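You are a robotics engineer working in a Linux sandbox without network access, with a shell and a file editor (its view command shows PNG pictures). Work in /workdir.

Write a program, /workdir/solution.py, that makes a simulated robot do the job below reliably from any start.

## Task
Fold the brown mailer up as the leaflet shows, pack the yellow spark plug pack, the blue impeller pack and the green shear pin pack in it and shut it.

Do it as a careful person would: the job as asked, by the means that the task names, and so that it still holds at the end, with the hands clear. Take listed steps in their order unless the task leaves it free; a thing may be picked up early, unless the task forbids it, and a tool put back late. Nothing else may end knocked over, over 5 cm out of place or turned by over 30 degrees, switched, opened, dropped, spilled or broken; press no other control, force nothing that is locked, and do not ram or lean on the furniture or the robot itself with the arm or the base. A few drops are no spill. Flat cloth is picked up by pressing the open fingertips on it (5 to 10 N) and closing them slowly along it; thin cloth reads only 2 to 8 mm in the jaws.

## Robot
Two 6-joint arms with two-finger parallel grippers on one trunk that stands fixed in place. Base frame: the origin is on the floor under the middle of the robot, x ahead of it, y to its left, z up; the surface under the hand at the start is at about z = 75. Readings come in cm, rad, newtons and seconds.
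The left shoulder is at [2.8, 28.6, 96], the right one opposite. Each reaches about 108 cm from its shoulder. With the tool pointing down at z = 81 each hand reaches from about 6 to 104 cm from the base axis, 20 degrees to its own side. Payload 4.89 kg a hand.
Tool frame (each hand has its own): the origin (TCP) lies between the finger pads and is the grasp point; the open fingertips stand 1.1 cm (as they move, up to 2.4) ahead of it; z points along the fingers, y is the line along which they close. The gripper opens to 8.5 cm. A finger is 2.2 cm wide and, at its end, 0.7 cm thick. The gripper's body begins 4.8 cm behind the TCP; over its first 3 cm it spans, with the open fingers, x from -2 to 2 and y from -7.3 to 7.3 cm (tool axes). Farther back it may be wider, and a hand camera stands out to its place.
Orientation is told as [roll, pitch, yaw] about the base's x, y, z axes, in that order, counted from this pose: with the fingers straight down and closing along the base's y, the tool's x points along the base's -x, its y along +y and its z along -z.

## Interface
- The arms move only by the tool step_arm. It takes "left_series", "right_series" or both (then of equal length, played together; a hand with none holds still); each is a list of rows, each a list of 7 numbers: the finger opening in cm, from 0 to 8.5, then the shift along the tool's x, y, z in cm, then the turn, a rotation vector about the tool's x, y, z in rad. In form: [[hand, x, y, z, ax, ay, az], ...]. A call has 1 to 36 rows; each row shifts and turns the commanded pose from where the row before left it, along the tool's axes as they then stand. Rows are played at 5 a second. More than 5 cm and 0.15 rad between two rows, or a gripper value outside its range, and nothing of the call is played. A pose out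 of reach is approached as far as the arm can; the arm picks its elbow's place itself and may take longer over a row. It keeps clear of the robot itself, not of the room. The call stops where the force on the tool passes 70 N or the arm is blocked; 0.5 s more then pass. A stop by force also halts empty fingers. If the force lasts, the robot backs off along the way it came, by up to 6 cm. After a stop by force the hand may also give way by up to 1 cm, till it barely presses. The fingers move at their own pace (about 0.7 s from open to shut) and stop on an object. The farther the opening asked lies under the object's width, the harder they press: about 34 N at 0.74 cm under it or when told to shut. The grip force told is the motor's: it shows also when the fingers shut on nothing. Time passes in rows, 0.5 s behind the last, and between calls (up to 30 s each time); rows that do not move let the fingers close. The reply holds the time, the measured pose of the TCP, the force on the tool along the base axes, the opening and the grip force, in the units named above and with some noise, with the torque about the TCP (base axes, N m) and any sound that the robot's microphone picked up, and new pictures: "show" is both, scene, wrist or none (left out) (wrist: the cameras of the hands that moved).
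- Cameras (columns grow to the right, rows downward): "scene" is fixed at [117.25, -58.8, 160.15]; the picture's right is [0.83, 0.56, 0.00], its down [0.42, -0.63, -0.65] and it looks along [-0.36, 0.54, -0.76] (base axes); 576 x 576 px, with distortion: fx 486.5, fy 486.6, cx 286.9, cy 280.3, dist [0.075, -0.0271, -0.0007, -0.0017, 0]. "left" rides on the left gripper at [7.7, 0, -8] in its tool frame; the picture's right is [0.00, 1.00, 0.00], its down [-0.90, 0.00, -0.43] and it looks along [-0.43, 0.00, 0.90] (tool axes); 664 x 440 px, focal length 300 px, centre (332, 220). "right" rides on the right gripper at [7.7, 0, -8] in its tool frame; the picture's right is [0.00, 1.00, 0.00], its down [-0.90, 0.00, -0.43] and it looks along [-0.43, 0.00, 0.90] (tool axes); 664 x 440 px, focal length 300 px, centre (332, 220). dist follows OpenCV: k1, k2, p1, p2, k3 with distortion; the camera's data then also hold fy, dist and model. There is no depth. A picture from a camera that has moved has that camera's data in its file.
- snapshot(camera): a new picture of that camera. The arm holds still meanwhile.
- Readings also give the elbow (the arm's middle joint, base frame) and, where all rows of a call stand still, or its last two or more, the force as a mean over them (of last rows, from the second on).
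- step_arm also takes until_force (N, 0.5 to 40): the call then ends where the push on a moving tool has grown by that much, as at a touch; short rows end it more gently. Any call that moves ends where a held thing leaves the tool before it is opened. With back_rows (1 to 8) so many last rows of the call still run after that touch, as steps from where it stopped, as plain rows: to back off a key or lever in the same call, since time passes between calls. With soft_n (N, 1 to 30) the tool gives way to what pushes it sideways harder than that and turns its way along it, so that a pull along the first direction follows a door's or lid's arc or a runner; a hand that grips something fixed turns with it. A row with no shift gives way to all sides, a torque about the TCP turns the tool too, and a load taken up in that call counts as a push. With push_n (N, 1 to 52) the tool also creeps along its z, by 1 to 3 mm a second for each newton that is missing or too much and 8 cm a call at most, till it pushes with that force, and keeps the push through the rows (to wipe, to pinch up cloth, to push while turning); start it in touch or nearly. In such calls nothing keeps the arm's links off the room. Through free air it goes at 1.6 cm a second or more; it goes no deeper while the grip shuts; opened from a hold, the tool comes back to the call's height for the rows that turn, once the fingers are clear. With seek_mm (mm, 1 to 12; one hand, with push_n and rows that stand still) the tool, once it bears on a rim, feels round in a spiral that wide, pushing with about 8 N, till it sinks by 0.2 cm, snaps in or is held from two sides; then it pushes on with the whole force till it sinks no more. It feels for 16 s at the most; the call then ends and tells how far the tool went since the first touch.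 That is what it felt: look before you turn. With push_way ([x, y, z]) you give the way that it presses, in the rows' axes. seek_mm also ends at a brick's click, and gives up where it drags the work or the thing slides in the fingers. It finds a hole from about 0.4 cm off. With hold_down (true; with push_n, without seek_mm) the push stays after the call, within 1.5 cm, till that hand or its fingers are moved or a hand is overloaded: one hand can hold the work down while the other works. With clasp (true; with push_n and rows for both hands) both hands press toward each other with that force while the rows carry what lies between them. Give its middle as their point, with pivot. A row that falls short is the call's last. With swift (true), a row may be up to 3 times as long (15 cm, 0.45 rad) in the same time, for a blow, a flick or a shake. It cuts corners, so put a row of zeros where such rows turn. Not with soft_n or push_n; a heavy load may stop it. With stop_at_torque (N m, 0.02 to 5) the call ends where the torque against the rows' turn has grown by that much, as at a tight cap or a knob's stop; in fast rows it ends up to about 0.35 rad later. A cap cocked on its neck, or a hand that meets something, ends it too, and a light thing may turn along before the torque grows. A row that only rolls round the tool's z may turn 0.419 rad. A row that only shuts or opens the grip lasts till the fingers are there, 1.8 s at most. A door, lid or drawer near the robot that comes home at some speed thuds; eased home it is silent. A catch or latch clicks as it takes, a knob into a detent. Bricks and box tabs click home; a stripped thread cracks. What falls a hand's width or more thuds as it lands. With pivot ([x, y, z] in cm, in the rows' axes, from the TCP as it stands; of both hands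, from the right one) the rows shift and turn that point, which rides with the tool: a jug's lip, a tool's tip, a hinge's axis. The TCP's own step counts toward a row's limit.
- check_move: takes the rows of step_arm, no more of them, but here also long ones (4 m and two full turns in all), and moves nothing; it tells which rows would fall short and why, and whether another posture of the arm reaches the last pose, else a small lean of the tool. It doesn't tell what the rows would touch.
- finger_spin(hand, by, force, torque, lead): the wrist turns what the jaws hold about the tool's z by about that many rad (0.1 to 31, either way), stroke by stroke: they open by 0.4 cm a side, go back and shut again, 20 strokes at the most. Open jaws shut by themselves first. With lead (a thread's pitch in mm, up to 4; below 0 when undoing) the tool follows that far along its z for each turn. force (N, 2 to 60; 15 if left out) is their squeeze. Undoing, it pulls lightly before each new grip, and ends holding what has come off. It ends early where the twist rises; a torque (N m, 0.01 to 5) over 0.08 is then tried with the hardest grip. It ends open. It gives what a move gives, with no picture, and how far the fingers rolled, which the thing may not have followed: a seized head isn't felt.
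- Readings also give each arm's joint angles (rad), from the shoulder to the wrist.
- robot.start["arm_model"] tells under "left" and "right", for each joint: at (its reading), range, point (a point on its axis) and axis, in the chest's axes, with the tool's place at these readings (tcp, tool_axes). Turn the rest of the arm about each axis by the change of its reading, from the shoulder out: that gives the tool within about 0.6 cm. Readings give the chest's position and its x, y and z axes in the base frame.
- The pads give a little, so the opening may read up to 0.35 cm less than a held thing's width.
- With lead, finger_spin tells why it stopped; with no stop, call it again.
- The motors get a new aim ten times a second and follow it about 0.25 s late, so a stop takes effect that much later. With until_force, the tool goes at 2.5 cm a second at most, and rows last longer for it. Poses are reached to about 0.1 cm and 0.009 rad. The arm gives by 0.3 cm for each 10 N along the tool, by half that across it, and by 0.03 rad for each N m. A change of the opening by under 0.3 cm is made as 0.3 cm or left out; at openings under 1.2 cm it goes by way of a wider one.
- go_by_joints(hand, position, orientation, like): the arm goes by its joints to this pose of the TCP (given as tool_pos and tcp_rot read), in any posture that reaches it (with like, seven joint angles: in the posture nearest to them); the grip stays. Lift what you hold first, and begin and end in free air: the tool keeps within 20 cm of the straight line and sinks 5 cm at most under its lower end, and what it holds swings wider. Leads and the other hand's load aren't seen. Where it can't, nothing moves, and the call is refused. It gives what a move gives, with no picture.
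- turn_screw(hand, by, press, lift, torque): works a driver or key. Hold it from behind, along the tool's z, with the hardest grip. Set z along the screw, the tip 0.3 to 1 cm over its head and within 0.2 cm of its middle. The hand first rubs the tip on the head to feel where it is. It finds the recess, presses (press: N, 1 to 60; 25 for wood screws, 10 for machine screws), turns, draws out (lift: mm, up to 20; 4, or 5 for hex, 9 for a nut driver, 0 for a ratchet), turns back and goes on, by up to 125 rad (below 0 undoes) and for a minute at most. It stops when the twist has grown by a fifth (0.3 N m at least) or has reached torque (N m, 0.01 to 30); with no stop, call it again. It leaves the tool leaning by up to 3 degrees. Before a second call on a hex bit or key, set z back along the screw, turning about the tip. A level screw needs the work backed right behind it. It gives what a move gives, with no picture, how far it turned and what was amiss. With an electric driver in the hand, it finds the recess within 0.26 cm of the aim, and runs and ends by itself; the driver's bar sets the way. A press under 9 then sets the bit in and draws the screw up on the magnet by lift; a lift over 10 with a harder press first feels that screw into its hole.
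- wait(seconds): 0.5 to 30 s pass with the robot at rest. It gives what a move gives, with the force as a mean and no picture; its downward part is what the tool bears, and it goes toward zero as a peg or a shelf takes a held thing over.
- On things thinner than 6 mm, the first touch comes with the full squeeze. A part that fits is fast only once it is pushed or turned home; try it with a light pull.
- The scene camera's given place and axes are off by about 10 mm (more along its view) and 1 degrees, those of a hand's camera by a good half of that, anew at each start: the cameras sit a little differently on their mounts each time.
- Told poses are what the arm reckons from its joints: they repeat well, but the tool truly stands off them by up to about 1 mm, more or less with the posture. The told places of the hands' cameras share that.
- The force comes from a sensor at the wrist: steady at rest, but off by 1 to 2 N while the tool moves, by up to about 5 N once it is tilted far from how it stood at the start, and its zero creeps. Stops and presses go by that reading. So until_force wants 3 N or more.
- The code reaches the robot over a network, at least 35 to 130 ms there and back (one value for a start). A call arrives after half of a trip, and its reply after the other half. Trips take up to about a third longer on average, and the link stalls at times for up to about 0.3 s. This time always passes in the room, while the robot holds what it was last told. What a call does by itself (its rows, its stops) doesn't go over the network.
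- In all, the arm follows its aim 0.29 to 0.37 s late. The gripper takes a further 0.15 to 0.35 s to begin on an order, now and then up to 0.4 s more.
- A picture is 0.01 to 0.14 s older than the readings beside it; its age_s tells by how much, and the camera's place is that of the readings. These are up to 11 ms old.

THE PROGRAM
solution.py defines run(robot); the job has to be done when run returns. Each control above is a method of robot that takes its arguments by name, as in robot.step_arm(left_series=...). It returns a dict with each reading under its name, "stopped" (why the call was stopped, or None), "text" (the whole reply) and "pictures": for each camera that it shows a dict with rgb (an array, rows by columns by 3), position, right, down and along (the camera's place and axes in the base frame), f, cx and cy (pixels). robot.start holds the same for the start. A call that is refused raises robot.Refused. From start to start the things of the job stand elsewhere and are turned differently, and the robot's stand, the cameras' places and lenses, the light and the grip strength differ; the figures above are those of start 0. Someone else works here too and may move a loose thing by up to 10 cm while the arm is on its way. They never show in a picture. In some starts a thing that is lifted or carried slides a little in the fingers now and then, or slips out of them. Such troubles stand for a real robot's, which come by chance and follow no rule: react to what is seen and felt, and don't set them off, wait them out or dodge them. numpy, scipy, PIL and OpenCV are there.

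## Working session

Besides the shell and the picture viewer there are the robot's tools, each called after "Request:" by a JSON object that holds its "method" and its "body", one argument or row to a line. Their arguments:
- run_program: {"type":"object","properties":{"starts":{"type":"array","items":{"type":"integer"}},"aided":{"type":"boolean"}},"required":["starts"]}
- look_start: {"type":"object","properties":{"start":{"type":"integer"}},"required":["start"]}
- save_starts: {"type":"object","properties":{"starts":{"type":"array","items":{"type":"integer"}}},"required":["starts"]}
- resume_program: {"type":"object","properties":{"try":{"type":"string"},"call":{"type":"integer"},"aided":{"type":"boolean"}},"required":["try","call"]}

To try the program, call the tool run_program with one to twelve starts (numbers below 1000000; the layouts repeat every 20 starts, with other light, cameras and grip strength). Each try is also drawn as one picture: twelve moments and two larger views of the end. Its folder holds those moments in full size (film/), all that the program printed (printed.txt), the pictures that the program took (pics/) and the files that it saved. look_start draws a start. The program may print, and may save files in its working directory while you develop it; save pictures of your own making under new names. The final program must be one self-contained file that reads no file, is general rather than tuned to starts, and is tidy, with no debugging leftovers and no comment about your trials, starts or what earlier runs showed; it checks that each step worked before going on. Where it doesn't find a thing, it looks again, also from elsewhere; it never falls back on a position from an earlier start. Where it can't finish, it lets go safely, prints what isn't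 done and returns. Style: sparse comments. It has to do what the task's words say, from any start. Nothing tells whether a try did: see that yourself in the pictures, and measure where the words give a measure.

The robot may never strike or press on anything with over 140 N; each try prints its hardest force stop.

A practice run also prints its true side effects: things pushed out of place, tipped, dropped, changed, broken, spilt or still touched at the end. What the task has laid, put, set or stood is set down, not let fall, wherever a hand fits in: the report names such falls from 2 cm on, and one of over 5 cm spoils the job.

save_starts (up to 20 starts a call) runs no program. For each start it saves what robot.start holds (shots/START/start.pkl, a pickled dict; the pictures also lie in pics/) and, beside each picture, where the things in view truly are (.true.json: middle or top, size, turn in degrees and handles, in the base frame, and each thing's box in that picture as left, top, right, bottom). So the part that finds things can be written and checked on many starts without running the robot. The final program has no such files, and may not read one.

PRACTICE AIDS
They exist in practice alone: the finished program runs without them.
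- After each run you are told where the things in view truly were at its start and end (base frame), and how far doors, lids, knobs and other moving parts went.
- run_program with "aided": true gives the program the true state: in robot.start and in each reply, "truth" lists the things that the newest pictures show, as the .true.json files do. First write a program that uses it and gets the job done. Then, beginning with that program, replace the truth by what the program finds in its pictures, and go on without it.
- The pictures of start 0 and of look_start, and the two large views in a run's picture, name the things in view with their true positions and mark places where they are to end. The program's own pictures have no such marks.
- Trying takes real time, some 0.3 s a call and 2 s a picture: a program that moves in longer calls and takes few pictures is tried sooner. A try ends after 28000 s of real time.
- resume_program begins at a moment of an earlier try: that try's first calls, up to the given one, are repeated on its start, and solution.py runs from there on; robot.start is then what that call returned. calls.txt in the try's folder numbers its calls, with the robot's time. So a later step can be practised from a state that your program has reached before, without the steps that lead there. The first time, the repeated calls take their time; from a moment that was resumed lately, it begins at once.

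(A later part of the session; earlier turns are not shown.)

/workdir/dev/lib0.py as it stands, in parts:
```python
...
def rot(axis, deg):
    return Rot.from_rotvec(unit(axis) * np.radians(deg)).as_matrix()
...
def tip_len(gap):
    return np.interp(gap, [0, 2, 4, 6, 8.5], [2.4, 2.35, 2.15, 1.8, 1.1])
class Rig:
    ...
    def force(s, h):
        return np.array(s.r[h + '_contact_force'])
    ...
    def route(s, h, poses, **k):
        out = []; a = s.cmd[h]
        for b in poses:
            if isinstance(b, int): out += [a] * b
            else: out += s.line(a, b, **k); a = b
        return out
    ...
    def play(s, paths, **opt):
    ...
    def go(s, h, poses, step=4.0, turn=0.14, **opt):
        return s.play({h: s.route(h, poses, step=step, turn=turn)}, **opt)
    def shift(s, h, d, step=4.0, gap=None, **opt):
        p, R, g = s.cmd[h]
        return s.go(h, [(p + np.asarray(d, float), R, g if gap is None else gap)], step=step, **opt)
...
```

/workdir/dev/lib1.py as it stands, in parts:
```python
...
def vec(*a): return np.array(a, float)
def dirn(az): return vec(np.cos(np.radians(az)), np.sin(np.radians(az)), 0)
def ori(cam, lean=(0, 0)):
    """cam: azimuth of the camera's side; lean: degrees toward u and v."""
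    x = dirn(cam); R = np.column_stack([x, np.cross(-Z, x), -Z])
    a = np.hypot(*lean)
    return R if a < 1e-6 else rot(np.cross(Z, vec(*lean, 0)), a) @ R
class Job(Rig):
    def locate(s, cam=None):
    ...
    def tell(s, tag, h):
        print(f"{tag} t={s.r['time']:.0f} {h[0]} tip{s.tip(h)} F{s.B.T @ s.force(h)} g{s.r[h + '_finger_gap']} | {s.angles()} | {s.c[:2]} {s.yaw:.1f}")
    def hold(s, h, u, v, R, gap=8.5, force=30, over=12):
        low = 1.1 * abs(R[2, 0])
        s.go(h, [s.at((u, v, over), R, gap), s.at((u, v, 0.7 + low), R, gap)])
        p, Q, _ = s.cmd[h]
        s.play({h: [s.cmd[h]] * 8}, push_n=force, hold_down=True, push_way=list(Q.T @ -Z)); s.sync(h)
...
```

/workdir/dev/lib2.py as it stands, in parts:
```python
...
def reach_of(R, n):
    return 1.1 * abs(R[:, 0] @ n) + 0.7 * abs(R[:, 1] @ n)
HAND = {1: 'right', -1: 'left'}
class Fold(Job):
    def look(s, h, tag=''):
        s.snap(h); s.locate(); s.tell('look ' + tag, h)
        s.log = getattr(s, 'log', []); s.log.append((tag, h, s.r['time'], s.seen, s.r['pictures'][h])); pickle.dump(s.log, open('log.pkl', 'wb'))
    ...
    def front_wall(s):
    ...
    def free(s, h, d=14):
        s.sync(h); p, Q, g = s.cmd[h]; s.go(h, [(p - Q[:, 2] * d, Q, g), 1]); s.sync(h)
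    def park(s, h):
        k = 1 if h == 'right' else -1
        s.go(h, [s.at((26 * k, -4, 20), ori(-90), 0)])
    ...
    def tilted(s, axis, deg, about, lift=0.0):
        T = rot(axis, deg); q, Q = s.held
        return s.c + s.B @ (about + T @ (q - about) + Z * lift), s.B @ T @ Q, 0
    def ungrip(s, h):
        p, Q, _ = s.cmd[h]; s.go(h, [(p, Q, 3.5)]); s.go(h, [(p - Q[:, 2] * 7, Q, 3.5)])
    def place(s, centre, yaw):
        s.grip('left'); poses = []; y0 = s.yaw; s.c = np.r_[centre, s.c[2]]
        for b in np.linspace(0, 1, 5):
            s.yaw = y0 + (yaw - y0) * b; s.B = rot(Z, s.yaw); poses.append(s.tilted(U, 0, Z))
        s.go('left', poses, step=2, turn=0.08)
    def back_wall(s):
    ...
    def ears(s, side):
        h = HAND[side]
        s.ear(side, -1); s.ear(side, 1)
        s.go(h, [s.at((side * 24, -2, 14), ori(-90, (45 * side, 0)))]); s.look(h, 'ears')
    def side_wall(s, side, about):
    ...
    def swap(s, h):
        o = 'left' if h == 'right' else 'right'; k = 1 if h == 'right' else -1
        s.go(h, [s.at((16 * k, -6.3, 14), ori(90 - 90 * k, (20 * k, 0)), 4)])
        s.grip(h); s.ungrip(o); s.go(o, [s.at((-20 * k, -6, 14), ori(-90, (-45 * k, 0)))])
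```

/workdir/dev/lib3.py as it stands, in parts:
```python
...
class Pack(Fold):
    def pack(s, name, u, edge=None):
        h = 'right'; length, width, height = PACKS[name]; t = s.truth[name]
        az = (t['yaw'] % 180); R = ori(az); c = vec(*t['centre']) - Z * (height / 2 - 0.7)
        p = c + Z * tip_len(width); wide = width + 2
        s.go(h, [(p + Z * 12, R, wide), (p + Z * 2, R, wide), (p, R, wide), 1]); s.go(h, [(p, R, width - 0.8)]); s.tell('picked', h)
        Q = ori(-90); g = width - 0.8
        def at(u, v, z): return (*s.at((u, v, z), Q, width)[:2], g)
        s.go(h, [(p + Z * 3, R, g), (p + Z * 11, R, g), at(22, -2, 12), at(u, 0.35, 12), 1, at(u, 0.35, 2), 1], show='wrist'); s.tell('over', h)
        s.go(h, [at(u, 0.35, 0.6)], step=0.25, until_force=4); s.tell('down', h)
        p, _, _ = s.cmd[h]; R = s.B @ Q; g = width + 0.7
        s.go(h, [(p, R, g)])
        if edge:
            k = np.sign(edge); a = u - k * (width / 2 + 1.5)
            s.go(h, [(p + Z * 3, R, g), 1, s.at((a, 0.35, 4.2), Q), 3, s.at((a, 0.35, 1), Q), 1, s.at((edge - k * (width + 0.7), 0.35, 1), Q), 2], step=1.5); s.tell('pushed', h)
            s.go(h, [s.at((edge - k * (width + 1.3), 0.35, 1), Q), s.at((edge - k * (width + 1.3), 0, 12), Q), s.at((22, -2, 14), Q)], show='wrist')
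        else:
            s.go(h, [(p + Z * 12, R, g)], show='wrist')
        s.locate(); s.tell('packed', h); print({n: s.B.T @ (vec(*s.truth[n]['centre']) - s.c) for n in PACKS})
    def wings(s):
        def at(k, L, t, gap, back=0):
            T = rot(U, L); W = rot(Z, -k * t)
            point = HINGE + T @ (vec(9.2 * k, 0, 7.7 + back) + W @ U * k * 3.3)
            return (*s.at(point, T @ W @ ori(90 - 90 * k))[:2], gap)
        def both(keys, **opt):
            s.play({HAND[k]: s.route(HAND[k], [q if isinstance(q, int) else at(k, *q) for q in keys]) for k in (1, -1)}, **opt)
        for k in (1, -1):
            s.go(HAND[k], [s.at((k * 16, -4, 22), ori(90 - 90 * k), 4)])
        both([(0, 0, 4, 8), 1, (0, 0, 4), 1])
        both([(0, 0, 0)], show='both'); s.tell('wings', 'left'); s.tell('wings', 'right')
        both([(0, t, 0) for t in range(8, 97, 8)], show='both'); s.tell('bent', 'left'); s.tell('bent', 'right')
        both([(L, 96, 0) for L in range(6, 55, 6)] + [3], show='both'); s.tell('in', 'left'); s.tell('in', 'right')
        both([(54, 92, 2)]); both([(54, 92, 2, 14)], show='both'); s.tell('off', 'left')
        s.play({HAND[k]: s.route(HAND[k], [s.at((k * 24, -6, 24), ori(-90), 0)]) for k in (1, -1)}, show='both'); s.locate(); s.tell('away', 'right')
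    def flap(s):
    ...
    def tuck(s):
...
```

View /workdir/v/top.png

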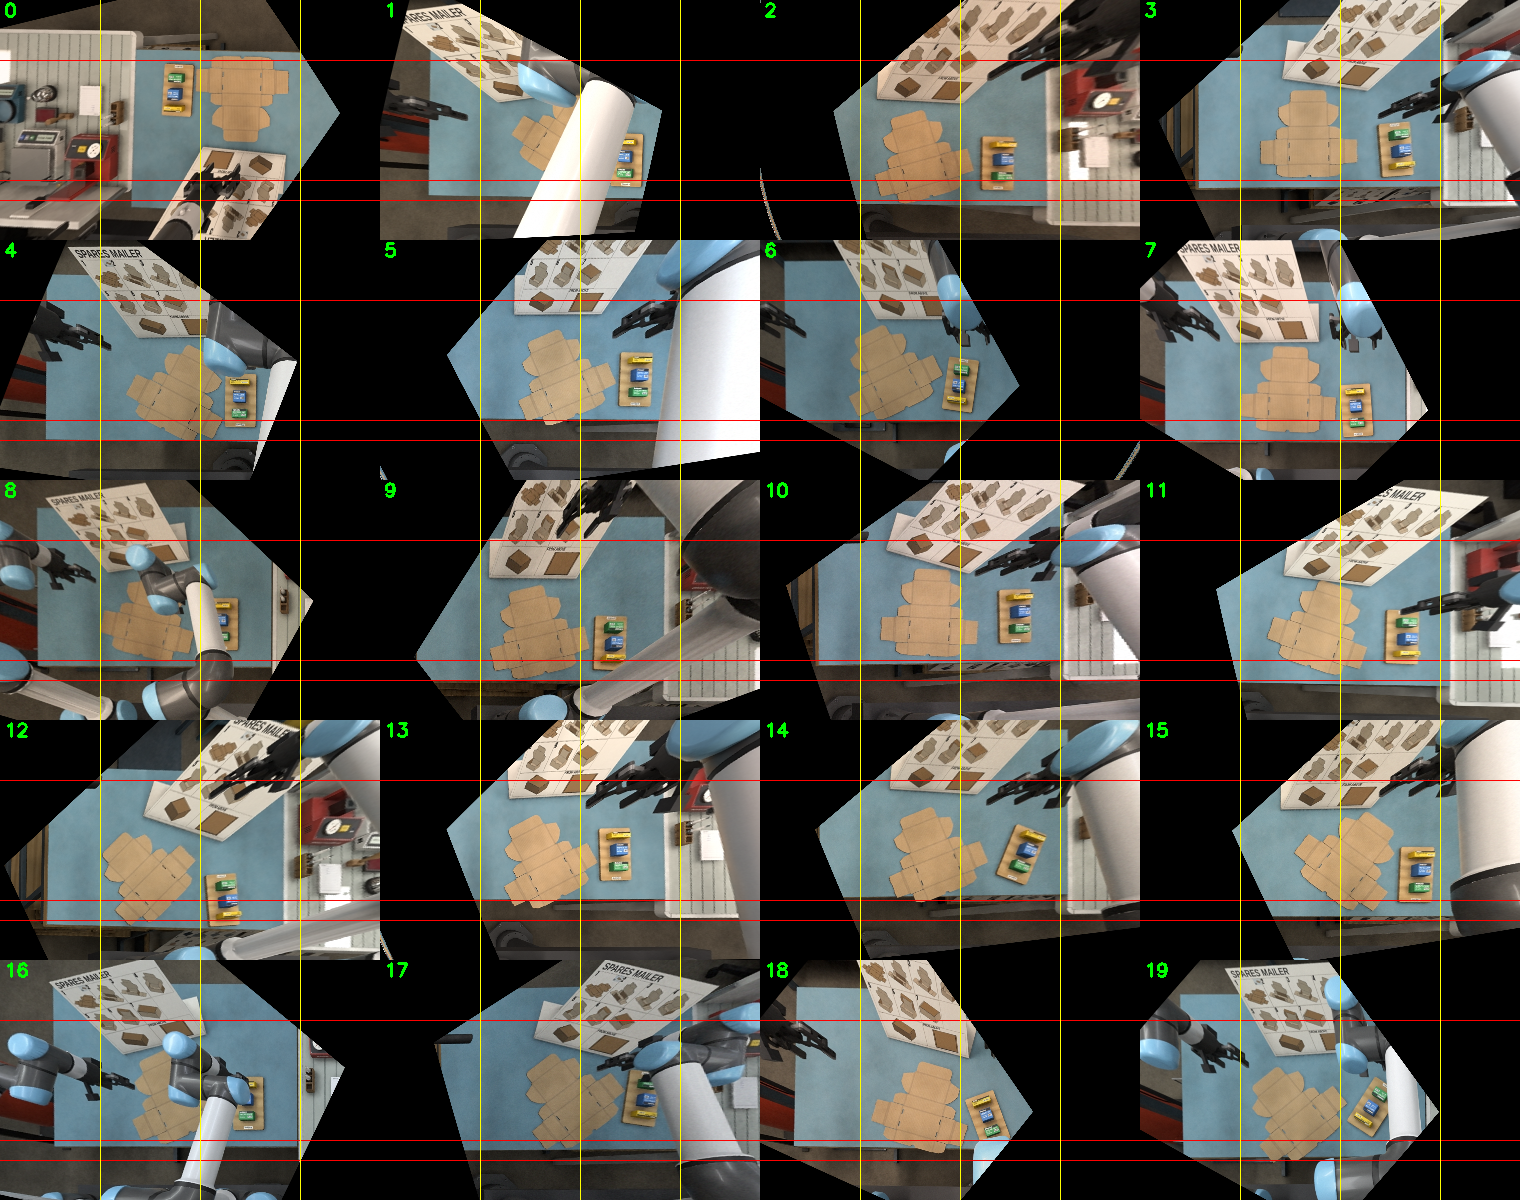

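```bash
cd /workdir; cat dev/e11.py; cat runs/029_start2/printed.txt | cut -c1-200 | head -20; cat runs/022_start2/printed.txt | cut -c1-200 | head -20
```

```text
def run(robot):
    g = Fold(robot); g.locate(); print('start', g.c, g.yaw)
    try:
        k = g.front_wall(); g.place(k, (g.c[0], -17.3 + 7.5 + 29), -90); g.back_wall(); g.ears(1)
    except SystemError as e: print('failed', e)
hold t=66 l tip[-3.98 -1.44  0.32] F[ 1.9 -3.5 29.5] g0.0 | backwall=7 frontwall=85 Lfrontear=-8 Linnerwall=1 Louterwall=0 Lwalltop=1 lid=5 | [46.66 19.2 ] -90.0
look pressed t=66 r tip[ 7.5  25.8   0.88] F[ 2.89 -0.32  0.7 ] g0.0 | backwall=7 frontwall=85 Lfrontear=-8 Linnerwall=1 Louterwall=0 Lwalltop=1 lid=5 | [46.68 19.62] -87.7
raised t=69 r tip[ 6.68 12.03 17.1 ] F[2.63 0.8  1.1 ] g0.0 | backwall=70 frontwall=85 Lfrontear=-8 Linnerwall=1 Llidwing=1 Lwalltop=1 lid=10 | [46.68 19.62] -87.7
eased t=72 r tip[ 6.21 24.57  5.42] F[ 2.18 -0.49  1.6 ] g0.0 | backwall=29 frontwall=85 Lfrontear=-8 Linnerwall=1 Lwalltop=1 lid=1 | [46.68 19.62] -87.7
look held t=81 l tip[-19.22   0.37   0.66] F[ 6.71 -2.98 25.5 ] g8.56 | backwall=29 Lfrontear=-8 Llidwing=1 lid=0 | [46.9  19.89] -86.0
upright t=85 r tip[8.32 7.37 6.79] F[3.39 2.57 3.4 ] g0.0 | backwall=89 Lfrontear=-8 Linnerwall=1 Lwalltop=-1 lid=2 | [46.9  19.89] -86.0
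bent t=88 r tip[8.26 1.14 4.97] F[ 0.77  8.07 15.6 ] g0.0 | backwall=141 Lbackear=-7 Lfrontear=-8 Linnerwall=1 Llidwing=1 Rbackear=-7 Rfrontear=-8 Rlidwing=2 | [46.9  19.89] -86.0
held t=97 r tip[8.25 0.83 4.55] F[1.52 1.7  7.3 ] g0.0 | backwall=146 Lbackear=-23 Lfrontear=-8 Linnerwall=1 Llidwing=1 Lwalltop=-0 Rbackear=-23 Rfrontear=-8 Rlidwing=2 | [46.9  19.89] -86.0
look back up t=102 r tip[26.14 -1.38 20.01] F[ 2.08 -0.4   1.3 ] g0.0 | backwall=85 frontwall=85 Lbackear=-9 Lfrontear=-8 Linnerwall=1 Llidwing=1 Lwalltop=-1 Rlidwing=2 | [46.63 19.9 ] -87.1
gripped t=108 l tip[-4.42 -6.28  3.33] F[ 0.59 -0.23 -1.1 ] g0.28 | backwall=83 frontwall=90 Lbackear=-9 Lfrontear=-8 Linnerwall=0 Llidwing=1 Lwalltop=-1 lid=1 Rfrontear=-8 | [46.63 19.9 ] -87.1
bent t=116 r tip[6.29 2.58 1.44] F[ 2.2 -1.3  1.2] g0.0 | backwall=80 frontwall=90 Lfrontear=-8 Lwalltop=-0 lid=1 Rbackear=144 Rfrontear=-8 Rlidwing=1 | [46.63 19.9 ] -90.0
held t=122 r tip[6.29 2.59 1.46] F[ 2.  -1.4  1.4] g0.0 | backwall=78 frontwall=90 Lfrontear=-8 Lwalltop=-0 lid=1 Rbackear=144 Rfrontear=-8 Rlidwing=1 | [46.63 19.9 ] -90.0
bent t=130 r tip[ 6.39 -2.83  1.44] F[3.9 0.1 1.9] g0.0 | backwall=78 frontwall=90 Lbackear=-9 Lfrontear=-8 Lwalltop=-0 Rbackear=85 Rfrontear=150 Rlidwing=1 | [46.63 19.9 ] -90.0
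held t=137 r tip[ 6.39 -2.81  1.44] F[ 3.5 -0.   1.8] g0.0 | backwall=78 frontwall=90 Lbackear=-9 Lfrontear=-8 Lwalltop=-0 Rbackear=85 Rfrontear=150 Rlidwing=1 | [46.63 19.9 ] -90.0
look ears t=140 r tip[24.15 -2.04 13.99] F[ 1.2 -0.7  1.1] g0.0 | backwall=78 frontwall=90 Lbackear=-9 Lfrontear=-8 Linnerwall=0 Llidwing=1 Lwalltop=-0 lid=1 Rfrontear=88 | [46.57 19.99] -90.0
under t=144 r tip[21.45 -0.02  2.01] F[19.7 -2.  52.3] g0.0 | backwall=77 frontwall=86 Lbackear=-9 Lfrontear=-8 Louterwall=3 Lwalltop=1 Rbackear=85 Rfrontear=88 Rinnerwall=1 Routerwall=3 Rwalltop=2 | 
up t=148 r tip[11.41 -0.11 10.55] F[ 2.2 -0.4  0.6] g0.0 | backwall=77 frontwall=90 Lbackear=-8 Lfrontear=-8 Louterwall=1 Lwalltop=1 Rbackear=87 Rfrontear=89 Rinnerwall=5 Rlidwing=1 Routerwall=82 Rwal
roll 90 t=151 r tip[ 8.26 -0.11  4.89] F[2.  0.5 4.3] g6.63 | backwall=78 frontwall=90 Lfrontear=-8 Louterwall=1 Lwalltop=1 lid=1 Rbackear=96 Rfrontear=90 Rinnerwall=17 Rlidwing=1 Routerwall=89 Rwallt
roll 135 t=154 r tip[ 8.72 -0.09  3.35] F[ 0.4 -0.3  4.2] g4.12 | backwall=79 frontwall=90 Lfrontear=-8 Louterwall=1 Lwalltop=1 lid=1 Rbackear=93 Rfrontear=90 Rinnerwall=78 Rlidwing=1 Routerwall=90 Rw
roll 180 t=156 r tip[ 9.88 -0.14  2.85] F[-6.4  1.1  6.7] g1.55 | backwall=80 frontwall=90 Lbackear=-8 Lfrontear=-8 Louterwall=1 Lwalltop=1 lid=1 Rbackear=90 Rfrontear=90 Rinnerwall=116 Rlidwing=1 Rou
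start [46.3  17.69 75.  ] -73.73979529168804
hold t=7 l tip[-0.94  1.39  0.32] F[-0.98 -7.63 36.5 ] g0.0 |  | [46.3  17.69] -73.7
push t=12 r tip[  4.03 -13.54   0.07] F[-0.44 -9.35  1.6 ] g0.0 |  | [46.3  17.69] -73.7
push t=13 r tip[  4.06 -13.27   0.07] F[  2.77 -13.72   2.1 ] g0.0 | Louterwall=1 | [46.3  17.69] -73.7
push t=15 r tip[  4.07 -13.23   0.07] F[  2.86 -15.21   2.9 ] g0.0 | Louterwall=1 | [46.3  17.69] -73.7
lifted t=18 r tip[  4.08 -11.66   4.02] F[  3.85 -16.44   7.6 ] g0.0 | frontwall=39 Louterwall=1 | [46.3  17.69] -73.7
look front prised t=21 r tip[  5.84 -12.43  17.97] F[-0.46  0.56 -0.3 ] g0.0 | frontwall=14 Louterwall=1 | [46.66 17.8 ] -73.2
bent t=28 r tip[ 4.4  -2.33  3.34] F[-1.16 -9.37  5.3 ] g0.0 | frontwall=142 Lfrontear=-14 Rfrontear=-14 | [46.66 17.8 ] -73.2
held t=36 r tip[ 4.42 -2.21  3.22] F[-2.06 -6.48  3.3 ] g0.0 | frontwall=144 Lfrontear=-21 Rfrontear=-21 | [46.66 17.8 ] -73.2
look front up t=40 r tip[  7.91 -10.01  19.94] F[0.24 0.45 0.  ] g0.0 | frontwall=85 Lfrontear=-8 Rfrontear=-8 | [46.66 17.8 ] -73.2
gripped t=48 r tip[ 3.97 -6.16  3.1 ] F[-0.69 -0.21  0.7 ] g0.28 | frontwall=90 Lfrontear=-8 Rfrontear=-8 | [46.66 17.8 ] -73.2
look placed t=53 r tip[14.09  0.14 19.93] F[-0.3  0.3  0.3] g0.0 | frontwall=85 Lfrontear=-8 Rfrontear=-8 | [46.54 19.32] -90.0
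hold t=61 l tip[-0.83  0.7   0.3 ] F[ 0.3 -5.3 30.1] g0.0 | frontwall=85 Lfrontear=-8 Rfrontear=-8 | [46.54 19.32] -90.0
push t=65 r tip[ 9.81 26.43  0.08] F[1.8 0.4 0.3] g0.0 | frontwall=85 Lfrontear=-8 Rfrontear=-8 | [46.54 19.32] -90.0
push t=67 r tip[ 9.72 26.5   0.05] F[5.9 2.  0.6] g0.0 | frontwall=85 Lfrontear=-8 Rfrontear=-8 | [46.54 19.32] -90.0
push t=68 r tip[ 9.69 26.5   0.05] F[5.  1.4 0.6] g0.0 | frontwall=85 Lfrontear=-8 Rfrontear=-8 | [46.54 19.32] -90.0
push t=70 r tip[ 9.57 26.56  0.07] F[6.  1.7 0.1] g0.0 | frontwall=85 Lfrontear=-8 Rfrontear=-8 | [46.54 19.32] -90.0
lifted t=76 r tip[ 9.23 21.98 12.82] F[-0.   0.3  0.3] g0.0 | backwall=1 frontwall=85 Lfrontear=-8 lid=-2 Rfrontear=-8 | [46.54 19.32] -90.0
look back prised t=79 r tip[24.44 16.34 15.91] F[ 0.88 -0.82  1.5 ] g0.0 | backwall=1 frontwall=85 Lfrontear=-8 lid=-2 Rfrontear=-8 | [46.68 19.4 ] -88.9
failed back wall
```

```bash
cd /workdir
python3 - <<'EOF'
t=open('/workdir/dev/lib3.py').read()
t=t.replace("az = (t['yaw'] % 180); R = ori(az); c = vec(*t['centre']) - Z * (height / 2 - 0.7)\n        p = c + Z * tip_len(width)","az = (t['yaw'] % 180); R = ori(az, 11 * dirn(az)[:2]); c = vec(*t['centre']) - Z * (height / 2 - 0.6)\n        p = c - R[:, 2] * tip_len(width)")
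t=t.replace("Q = ori(-90); g = width - 0.8","Q = ori(-90, (0, -11)); g = width - 0.8")
t=t.replace("""range(6, 55, 6)] + [3]""","""np.linspace(6, 58, 9)] + [25]""")
t=t.replace("""both([(54, 92, 2)]); both([(54, 92, 2, 14)], show='both'); s.tell('off', 'left')
        s.play({HAND[k]: s.route(HAND[k], [s.at((k * 24, -6, 24), ori(-90), 0)]) for k in (1, -1)}, show='both')""","""both([(58, 92, 0), (48, 92, 0)]); both([(48, 92, 2)]); both([(48, 92, 2, 5), 1], show='both'); s.tell('off', 'left')
        s.play({HAND[k]: s.route(HAND[k], [(s.cmd[HAND[k]][0] + s.B @ vec(8 * k, 0, 0), *s.cmd[HAND[k]][1:]), s.at((k * 24, -6, 24), ori(-90), 2)]) for k in (1, -1)}, show='both')""")
open('/workdir/dev/lib3.py','w').write(t)
EOF
cat > dev/e22.py <<'EOF'
def run(robot):
    g = Pack(robot); g.locate(); print('start', g.c, g.yaw)
    try:
        b = g.truth['spares board']; a = np.radians(b['yaw']); left = b['centre'][1] + 7.5 * abs(np.sin(a)) + 13 * abs(np.cos(a))
        k = g.front_wall(); g.park('right'); g.free('left', 10) if k == 1 else None
        g.place((g.c[0], max(g.c[1], left + 29)), -90); g.back_wall()
        g.free('left', 10); g.place(g.c[:2], -90); g.ears(1); g.swap('right'); g.ears(-1); g.side_wall(-1, 20); g.swap('left'); g.side_wall(1, 10.5)
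        g.park('right'); g.c = vec(max(60, g.c[0] + 8), max(left + 14, 4), 75); g.go('left', [g.tilted(U, 0, Z)], step=2)
        g.ungrip('left'); g.go('left', [g.at((-12, -6, 20), ori(-90), 8.5)]); g.look('left', 'done'); g.park('left')
        g.pack('green shear pin pack', -3.0, -7.8); g.pack('yellow spark plug pack', 3.8, 7.8); g.pack('blue impeller pack', 0.8)
        g.wings(); g.flap(); g.tuck()
    except SystemError as e: print('failed', e)
EOF
cat dev/lib0.py dev/lib1.py dev/lib2.py dev/lib3.py dev/e22.py > solution.py; cat dev/e12.py dev/e10.py
```

```text
def prise2(s, h, point, out, origin, axis, top, force, cam, over=8):
    R = ori(cam); point = np.asarray(point, float); start = point + out * 1.8 + Z * 0.04
    s.go(h, [s.at(start + Z * over, R), s.at(start + Z * 0.7, R), 1, s.at(start + Z * 0.2, R), s.at(start, R), 2, s.at(start - out * 0.4, R), s.at(start - out * 0.7, R), s.at(start - out * 0.9, R), s.at(start - out * 1.1, R), 2])
    for i in range(4):
        f = (s.B.T @ s.force(h)) @ out; s.tell('push', h); s.tell('   ', 'left')
        if f > force - 2: break
        p, Q, _ = s.cmd[h]; d = min(0.5, (force - f) / 28)
        s.go(h, [(p - s.B @ out * d / 2, Q, 0), (p - s.B @ out * d, Q, 0), 2])
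    p, Q, _ = s.cmd[h]
    arm = s.B.T @ (p - s.c) - out * 1.1 - origin; arm[2] = 0
    for a, b in ((0, 15), (15, 30), (30, top)):
        s.play({h: [(p + s.B @ (rot(axis, t) @ arm - arm), Q, 0) for t in np.arange(a + 3, b + 1, 3)]}, show='wrist'); s.tell('lifted', h)
def run(robot):
    g = Fold(robot); g.c = vec(46.3, 17.69, 75); g.yaw = -73.74; g.B = rot(Z, g.yaw)
    prise2(g, 'right', (4, -12.42, 0), -V, vec(0, -6.15, 0), -U, 45, 17, -90)
    g.go('right', [g.at((4, -15, 5.5), ori(-90)), g.at((6, -12, 18), ori(-90))]); g.look('right', 'front prised')
def lift(g, h, point, out, origin, axis, tops, N, cam, rate=3.0):
    R = ori(cam); point = np.asarray(point, float); out = unit(out)
    half = abs(R[:, 0] @ out) * 1.1 + abs(R[:, 1] @ out) * 0.8
    g.go(h, [g.at(point + out * (half + 0.6) + Z * 6, R, 0), g.at(point + out * (half + 0.6) + Z * 0.4, R, 0)])
    g.shift(h, -Z * 0.8, step=0.1, until_force=4); g.tell('table', h)
    g.shift(h, g.B @ -out * 0.5 + Z * 0.03, step=0.25)
    p, Q, _ = g.cmd[h]; way = list(Q.T @ g.B @ -out)
    g.play({h: [g.cmd[h]] * 4}, push_n=N, push_way=way); g.sync(h); g.tell('pushed', h)
    a = 0
    for b in tops:
        p = g.cmd[h][0]; arm = point - origin
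        path = [(p + g.B @ (rot(axis, t) @ arm - rot(axis, a) @ arm), Q, 0) for t in np.linspace(a, b, int((b - a) / rate) + 1)[1:]]
        g.play({h: path}, push_n=N, push_way=way, show='wrist' if b == tops[-1] else 'none'); g.sync(h); g.tell(f'at{b}', h); a = b
    g.shift(h, g.B @ out * 4, show='wrist'); g.locate(); g.tell('off', h)
def run(robot):
    g = Job(robot); g.locate(); print('start', g.c, g.yaw)
    g.hold('left', -1, 1, ori(-90, (-30, 0)), gap=0, force=40)
    lift(g, 'right', (11.8, 23.05, 0), vec(0.34, 0.94, 0), vec(0, 6.15, 0), U, (12, 24, 39), 10, -20)
    g.rise('right', 18)
    g.go('right', [g.at((19, -10, 12), ori(0), 0)])
    lift(g, 'right', (21, -5.72, 0), -V, vec(10.33, 0, 0), -V, (12, 24, 39), 6, 0)
    g.rise('right', 14)
    g.rise('left', 3)
    g.hold('left', 1, 2, ori(-180, (-25, 20)), gap=0, force=45, over=3)
    lift(g, 'right', (4, -12.42, 0), -V, vec(0, -6.15, 0), -U, (12, 24, 39), 22, 0)
```

```bash
cd /workdir; sed -i "s/k = g.front_wall(); g.park('right'); g.free('left', 10) if k == 1 else None/k = g.front_wall(); g.free(HAND[-k], 12); g.park('right')/" dev/e22.py; cat dev/lib0.py dev/lib1.py dev/lib2.py dev/lib3.py dev/e22.py > solution.py
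```

```text
(no output)
```

Request:
{"method": "run_program", "body": {
  "starts": [3],
  "aided": true
}}

```text
start 3: the program ran to its end; ended at 22 s after 11 calls; force stops 1, the hardest at 70 N; side effects: spares is still touched; picture: runs/040_start3/film.png
truly, at the start (base frame, cm): brown mailer middle [52.9, 18.7, 75.1], turned -90.0 degrees; yellow spark plug pack middle [45.0, -23.7, 77.1], turned 94.0 degrees; brown mailer inside top [53.3, 18.7, 75.3], turned -90.0 degrees; blue impeller pack middle [51.9, -23.2, 77.2], turned 94.0 degrees; green shear pin pack middle [59.9, -22.6, 76.9], turned 94.0 degrees; brown mailer back wall middle [62.2, 18.7, 75.1], turned to -0.0 degrees (shut 90.0, open 0.0); brown mailer right outer wall middle [53.0, 5.2, 75.1], turned to 0.0 degrees (shut 90.0, open 0.0); brown mailer front wall middle [43.6, 18.6, 75.1], turned to 0.0 degrees (shut 90.0, open 0.0); brown mailer right back ear middle [62.2, 6.0, 75.1], turned to 0.0 degrees (shut 90.0, open 0.0); brown mailer right wall top middle [53.0, 1.7, 75.1], turned to 0.0 degrees (shut 90.0, open 0.0); brown mailer right front ear middle [43.8, 5.9, 75.1], turned to -0.0 degrees (shut 90.0, open 0.0); brown mailer left outer wall middle [52.8, 32.2, 75.1], turned to 0.0 degrees (shut 90.0, open 0.0); brown mailer right inner wall middle [53.1, -1.7, 75.1], turned to 0.0 degrees (shut 90.0, open 0.0); brown mailer lid middle [71.4, 18.8, 75.1], turned to 0.0 degrees (shut 90.0, open 0.0); brown mailer left back ear middle [62.0, 31.5, 75.1], turned to 0.0 degrees (shut 90.0, open 0.0); spares board middle [53.4, -23.1, 75.4], turned 94.0 degrees
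truly, at the end (base frame, cm): brown mailer middle [54.9, 18.6, 75.1], turned -87.0 degrees; yellow spark plug pack middle [45.0, -23.7, 77.1], turned 94.0 degrees; brown mailer inside top [55.3, 18.6, 75.3], turned -87.0 degrees; blue impeller pack middle [51.9, -23.2, 77.2], turned 94.0 degrees; green shear pin pack middle [59.9, -22.6, 76.9], turned 94.0 degrees; brown mailer front wall middle [45.6, 18.1, 75.2], turned to 0.7 degrees (shut 90.0, open 0.0); brown mailer back wall middle [64.2, 19.1, 75.1], turned to 0.0 degrees (shut 90.0, open 0.0); brown mailer left outer wall middle [54.2, 32.1, 75.2], turned to 0.0 degrees (shut 90.0, open 0.0); brown mailer left front ear middle [45.0, 30.8, 75.2], turned to 0.0 degrees (shut 90.0, open 0.0); brown mailer left back ear middle [63.4, 31.8, 75.2], turned to 0.0 degrees (shut 90.0, open 0.0); brown mailer left wall top middle [54.0, 35.6, 75.2], turned to 0.0 degrees (shut 90.0, open 0.0); brown mailer right outer wall middle [55.6, 5.1, 75.1], turned to 0.0 degrees (shut 90.0, open 0.0); brown mailer right front ear middle [46.4, 5.4, 75.2], turned to 0.0 degrees (shut 90.0, open 0.0); brown mailer right back ear middle [64.7, 6.4, 75.2], turned to 0.0 degrees (shut 90.0, open 0.0); brown mailer left inner wall middle [53.8, 39.0, 75.2], turned to 0.0 degrees (shut 90.0, open 0.0); brown mailer lid middle [73.3, 19.6, 75.1], turned to -0.0 degrees (shut 90.0, open 0.0)
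truly, parts that move: brown mailer back wall turns from 90 (shut) to 0 (open) degrees: -0 at the start, -0 to -0 on the way, 0 at the end; brown mailer right outer wall turns from 90 (shut) to 0 (open) degrees: 0 at the start, 0 to 0.1 on the way, 0 at the end; brown mailer front wall turns from 90 (shut) to 0 (open) degrees: 0 at the start, 0 to 0.7 on the way, 0.7 at the end; brown mailer right back ear turns from 90 (shut) to 0 (open) degrees: 0 at the start, 0 to 0 on the way, 0 at the end; brown mailer right wall top turns from 90 (shut) to 0 (open) degrees: 0 at the start, 0 to 0 on the way, 0 at the end; brown mailer right front ear turns from 90 (shut) to 0 (open) degrees: -0 at the start, -0 to -0 on the way, 0 at the end; brown mailer left outer wall turns from 90 (shut) to 0 (open) degrees: 0 at the start, 0 to 0.1 on the way, 0 at the end; brown mailer right inner wall turns from 90 (shut) to 0 (open) degrees: 0 at the start, 0 to 0 on the way, 0 at the end
start [52.92 18.66 75.  ] -89.42706130231653
hold t=7 l tip[-1.01  1.49  0.34] F[  0.9  -10.21  35.7 ] g0.0 |  | [52.92 18.66] -89.4
  stopped: stopped in row 18 (left hand): the force on the tool passed its limit at 70 N (the readings are from after the stop); the commanded pose is now the measured one
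push t=11 r tip[  4.08 -13.41   0.03] F[ 0.1 -0.4  0.2] g0.0 |  | [52.92 18.66] -89.4
push t=12 r tip[  4.03 -13.03   0.04] F[ 0.66 -3.51  0.5 ] g0.0 |  | [52.92 18.66] -89.4
push t=14 r tip[  4.05 -12.52  -0.02] F[ 1.45 -4.51  0.8 ] g0.0 |  | [52.92 18.66] -89.4
push t=15 r tip[  4.06 -12.06  -0.01] F[ 2.15 -4.52  1.7 ] g0.0 |  | [52.92 18.66] -89.4
lifted t=20 r tip[  4.   -10.22   2.94] F[ 0.1 -0.2  0.1] g0.0 | frontwall=1 | [52.92 18.66] -89.4
look front prised t=22 r tip[  5.32 -14.17  17.94] F[ 0.2  -0.01 -0.6 ] g0.0 | frontwall=1 | [54.86 18.6 ] -87.1
failed front wall
```

```bash
cd /workdir; cat runs/040_start3/printed.txt | cut -c1-230
```

```text
start [52.92 18.66 75.  ] -89.42706130231653
hold t=7 l tip[-1.01  1.49  0.34] F[  0.9  -10.21  35.7 ] g0.0 |  | [52.92 18.66] -89.4
  stopped: stopped in row 18 (left hand): the force on the tool passed its limit at 70 N (the readings are from after the stop); the commanded pose is now the measured one
push t=11 r tip[  4.08 -13.41   0.03] F[ 0.1 -0.4  0.2] g0.0 |  | [52.92 18.66] -89.4
push t=12 r tip[  4.03 -13.03   0.04] F[ 0.66 -3.51  0.5 ] g0.0 |  | [52.92 18.66] -89.4
push t=14 r tip[  4.05 -12.52  -0.02] F[ 1.45 -4.51  0.8 ] g0.0 |  | [52.92 18.66] -89.4
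push t=15 r tip[  4.06 -12.06  -0.01] F[ 2.15 -4.52  1.7 ] g0.0 |  | [52.92 18.66] -89.4
lifted t=20 r tip[  4.   -10.22   2.94] F[ 0.1 -0.2  0.1] g0.0 | frontwall=1 | [52.92 18.66] -89.4
look front prised t=22 r tip[  5.32 -14.17  17.94] F[ 0.2  -0.01 -0.6 ] g0.0 | frontwall=1 | [54.86 18.6 ] -87.1
failed front wall
```

```bash
cd /workdir
cat runs/040_start3/calls.txt; cat > dev/e23.py <<'EOF'
def run(robot):
    s = Pack(robot); s.c = vec(52.92, 18.66, 75); s.yaw = -89.9; s.B = rot(Z, s.yaw)
    for i in range(6):
        R = ori(-90, (-30, 0)) if i % 2 == 0 else ori(-90, (-0.01, 0)); o = 'left'; h = 'right'
        u, v = (-1, 1.5) if i % 2 == 0 else (-3, 3)
        low = 0.3 + reach_of(R, Z) * 0.5
        s.go(o, [s.at((u, v, 6), R), s.at((u, v, low + 0.5), R), s.at((u, v, low - 0.3), R), s.at((u, v, low - 0.7), R), s.at((u, v, low - 1.1), R), 2]); s.tell('press', o)
        f = s.force(o); s.shift(o, vec(*f[:2] / 45, (f[2] - 35) / 30)); s.tell('trim', o)
        Q = ori(-90) if i % 2 == 0 else ori(-90, (20, 0)); start = vec(4, -12.42 - 1.8, 0.04 + (i % 2) * 0.15)
        s.go(h, [s.at(start + Z * 8, Q), s.at(start + Z * 0.7, Q), 1, s.at(start + Z * 0.2, Q), s.at(start, Q), 2] + [s.at(start + V * d, Q) for d in np.linspace(0.3, 1.1, 4)] + [2]); s.tell('  push', h); s.tell('  ', o)
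        for j in range(3):
            f = -(s.B.T @ s.force(h))[1]
            if f > 14: break
            s.shift(h, s.B @ V * min(0.5, (16 - f) / 18), step=0.25); s.tell('  push', h); s.tell('  ', o)
        s.go(h, [s.at(start, Q), s.at(start + Z * 12, Q)], show='wrist'); s.free(o, 5); s.look(h)
EOF
cat dev/lib0.py dev/lib1.py dev/lib2.py dev/lib3.py dev/e23.py > solution.py
```

```text
1 2.7 s step_arm
2 5.0 s step_arm
3 6.8 s step_arm
4 10.8 s step_arm
5 12.3 s step_arm
6 13.8 s step_arm
7 15.2 s step_arm
8 16.7 s step_arm
9 20.4 s step_arm
10 22.2 s step_arm
11 22.3 s snapshot
```

Request:
{"method": "resume_program", "body": {
  "try": "runs/040_start3",
  "call": 1,
  "aided": true
}}

```text
start 3: the program ran to its end; ended at 87 s after 50 calls; force stops 4, the hardest at 70 N; side effects: none; picture: runs/041_start3/film.png
truly, at the start (base frame, cm): brown mailer middle [52.9, 18.7, 75.1], turned -90.0 degrees; yellow spark plug pack middle [45.0, -23.7, 77.1], turned 94.0 degrees; brown mailer inside top [53.3, 18.7, 75.3], turned -90.0 degrees; blue impeller pack middle [51.9, -23.2, 77.2], turned 94.0 degrees; green shear pin pack middle [59.9, -22.6, 76.9], turned 94.0 degrees; brown mailer back wall middle [62.2, 18.7, 75.1], turned to -0.0 degrees (shut 90.0, open 0.0); brown mailer right outer wall middle [53.0, 5.2, 75.1], turned to 0.0 degrees (shut 90.0, open 0.0); brown mailer front wall middle [43.6, 18.6, 75.1], turned to 0.0 degrees (shut 90.0, open 0.0); brown mailer right back ear middle [62.2, 6.0, 75.1], turned to 0.0 degrees (shut 90.0, open 0.0); brown mailer right wall top middle [53.0, 1.7, 75.1], turned to 0.0 degrees (shut 90.0, open 0.0); brown mailer right front ear middle [43.8, 5.9, 75.1], turned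 to -0.0 degrees (shut 90.0, open 0.0); brown mailer left outer wall middle [52.8, 32.2, 75.1], turned to 0.0 degrees (shut 90.0, open 0.0); brown mailer right inner wall middle [53.1, -1.7, 75.1], turned to 0.0 degrees (shut 90.0, open 0.0); brown mailer lid middle [71.4, 18.8, 75.1], turned to 0.0 degrees (shut 90.0, open 0.0); brown mailer left back ear middle [62.0, 31.5, 75.1], turned to 0.0 degrees (shut 90.0, open 0.0); spares board middle [53.4, -23.1, 75.4], turned 94.0 degrees
truly, at the end (base frame, cm): brown mailer middle [56.7, 19.3, 75.1], turned -84.0 degrees; yellow spark plug pack middle [45.0, -23.7, 77.1], turned 94.0 degrees; brown mailer inside top [57.1, 19.3, 75.3], turned -84.0 degrees; blue impeller pack middle [51.9, -23.2, 77.2], turned 94.0 degrees; green shear pin pack middle [59.9, -22.6, 76.9], turned 94.0 degrees; brown mailer back wall middle [65.9, 20.3, 75.1], turned to -0.0 degrees (shut 90.0, open 0.0); brown mailer left outer wall middle [55.2, 32.7, 75.2], turned to 0.2 degrees (shut 90.0, open 0.0); brown mailer left back ear middle [64.4, 32.9, 75.2], turned to 0.4 degrees (shut 90.0, open 0.0); brown mailer front wall middle [47.5, 18.2, 75.2], turned to 0.1 degrees (shut 90.0, open 0.0); brown mailer left wall top middle [54.8, 36.1, 75.2], turned to -0.1 degrees (shut 90.0, open 0.0); brown mailer left front ear middle [46.1, 30.9, 75.2], turned to 0.6 degrees (shut 90.0, open 0.0); brown mailer right front ear middle [49.0, 5.6, 75.2], turned to 0.3 degrees (shut 90.0, open 0.0); brown mailer lid middle [75.0, 21.3, 75.2], turned to 0.0 degrees (shut 90.0, open 0.0); brown mailer right outer wall middle [58.2, 5.8, 75.2], turned to 0.0 degrees (shut 90.0, open 0.0); brown mailer right back ear middle [67.2, 7.6, 75.2],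 turned to 0.3 degrees (shut 90.0, open 0.0); brown mailer left inner wall middle [54.4, 39.5, 75.2], turned to -0.0 degrees (shut 90.0, open 0.0)
truly, parts that move: brown mailer back wall turns from 90 (shut) to 0 (open) degrees: -0 at the start, -0 to -0 on the way, -0 at the end; brown mailer right outer wall turns from 90 (shut) to 0 (open) degrees: 0 at the start, 0 to 0.3 on the way, 0 at the end; brown mailer front wall turns from 90 (shut) to 0 (open) degrees: 0 at the start, 0 to 0.1 on the way, 0.1 at the end; brown mailer right back ear turns from 90 (shut) to 0 (open) degrees: 0 at the start, 0 to 0.3 on the way, 0.3 at the end; brown mailer right wall top turns from 90 (shut) to 0 (open) degrees: 0 at the start, 0 to 0 on the way, 0 at the end; brown mailer right front ear turns from 90 (shut) to 0 (open) degrees: -0 at the start, -0 to 0.3 on the way, 0.3 at the end; brown mailer left outer wall turns from 90 (shut) to 0 (open) degrees: 0 at the start, 0 to 0.4 on the way, 0.2 at the end; brown mailer right inner wall turns from 90 (shut) to 0 (open) degrees: 0 at the start, 0 to 0 on the way, 0 at the end
 [55.54 18.8 ] -84.9
press t=51 l tip[-2.97  2.98  0.25] F[-2.52 -6.8  25.3 ] g0.0 |  | [55.54 18.8 ] -84.9
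trim t=52 l tip[-2.97  2.98  0.25] F[-1.14 -6.02 32.5 ] g0.0 |  | [55.54 18.8 ] -84.9
  push t=56 r tip[  4.03 -13.54   0.17] F[ 1.97 -8.21  1.3 ] g0.0 |  | [55.54 18.8 ] -84.9
   t=56 l tip[-2.97  2.99  0.25] F[ 1.6  -4.56 31.7 ] g0.0 |  | [55.54 18.8 ] -84.9
  stopped: stopped in row 2 (left hand): the force on the tool passed its limit at 70 N (the readings are from after the stop); the commanded pose is now the measured one
  push t=57 r tip[  4.13 -13.28   0.14] F[ 0.52  0.15 -0.2 ] g0.0 |  | [55.54 18.8 ] -84.9
   t=57 l tip[-3.    3.19  0.29] F[-1.55 -2.67  6.6 ] g0.0 |  | [55.54 18.8 ] -84.9
  push t=58 r tip[  4.03 -12.87   0.15] F[ 1.25 -3.93  0.8 ] g0.0 |  | [55.54 18.8 ] -84.9
   t=58 l tip[-3.02  3.2   0.29] F[0.52 0.25 4.7 ] g0.0 |  | [55.54 18.8 ] -84.9
  push t=59 r tip[  4.1  -12.42   0.11] F[ 0.04 -4.02  1.  ] g0.0 |  | [55.54 18.8 ] -84.9
   t=59 l tip[-3.02  3.17  0.29] F[0.45 0.56 3.6 ] g0.0 |  | [55.54 18.8 ] -84.9
look  t=62 r tip[  3.87 -15.22  12.18] F[ 0.44  0.36 -0.3 ] g0.0 |  | [56.56 19.  ] -84.2
press t=66 l tip[-1.11  1.55  0.29] F[-3.98 -5.53 26.5 ] g0.1 |  | [56.56 19.  ] -84.2
trim t=66 l tip[-1.12  1.55  0.29] F[-1.34 -3.28 32.  ] g0.17 |  | [56.56 19.  ] -84.2
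  push t=70 r tip[  3.99 -13.47   0.04] F[  2.3  -10.08   1.6 ] g0.0 |  | [56.56 19.  ] -84.2
   t=70 l tip[-1.12  1.56  0.28] F[-1.5  -2.86 31.4 ] g0.21 |  | [56.56 19.  ] -84.2
  push t=71 r tip[  4.01 -13.32   0.02] F[  3.74 -15.76   2.4 ] g0.0 | Lfrontear=1 | [56.56 19.  ] -84.2
   t=71 l tip[-1.14  1.66  0.27] F[-1.98  0.3  30.2 ] g0.21 | Lfrontear=1 | [56.56 19.  ] -84.2
look  t=74 r tip[  3.99 -14.27  12.04] F[ 0.42  0.15 -0.4 ] g0.0 | Lfrontear=1 | [56.6  19.24] -83.7
press t=78 l tip[-3.01  3.09  0.26] F[-1.46 -6.78 25.9 ] g0.0 | Lfrontear=1 | [56.6  19.24] -83.7
trim t=78 l tip[-3.01  3.08  0.25] F[-1.23 -2.88 31.9 ] g0.0 | Lfrontear=1 | [56.6  19.24] -83.7
  push t=82 r tip[  4.01 -13.5    0.11] F[  2.66 -12.27   3.3 ] g0.0 | Lfrontear=1 | [56.6  19.24] -83.7
   t=82 l tip[-3.01  3.1   0.25] F[-1.31 -1.87 31.2 ] g0.0 | Lfrontear=1 | [56.6  19.24] -83.7
  push t=83 r tip[  4.03 -13.4    0.14] F[  4.34 -14.37   3.1 ] g0.0 | Lfrontear=1 | [56.6  19.24] -83.7
   t=83 l tip[-3.02  3.21  0.27] F[-1.28 -0.66 30.6 ] g0.0 | Lfrontear=1 | [56.6  19.24] -83.7
look  t=87 r tip[  3.89 -14.17  12.13] F[ 0.46  0.55 -0.4 ] g0.0 | Lfrontear=1 | [56.68 19.26] -83.7
```

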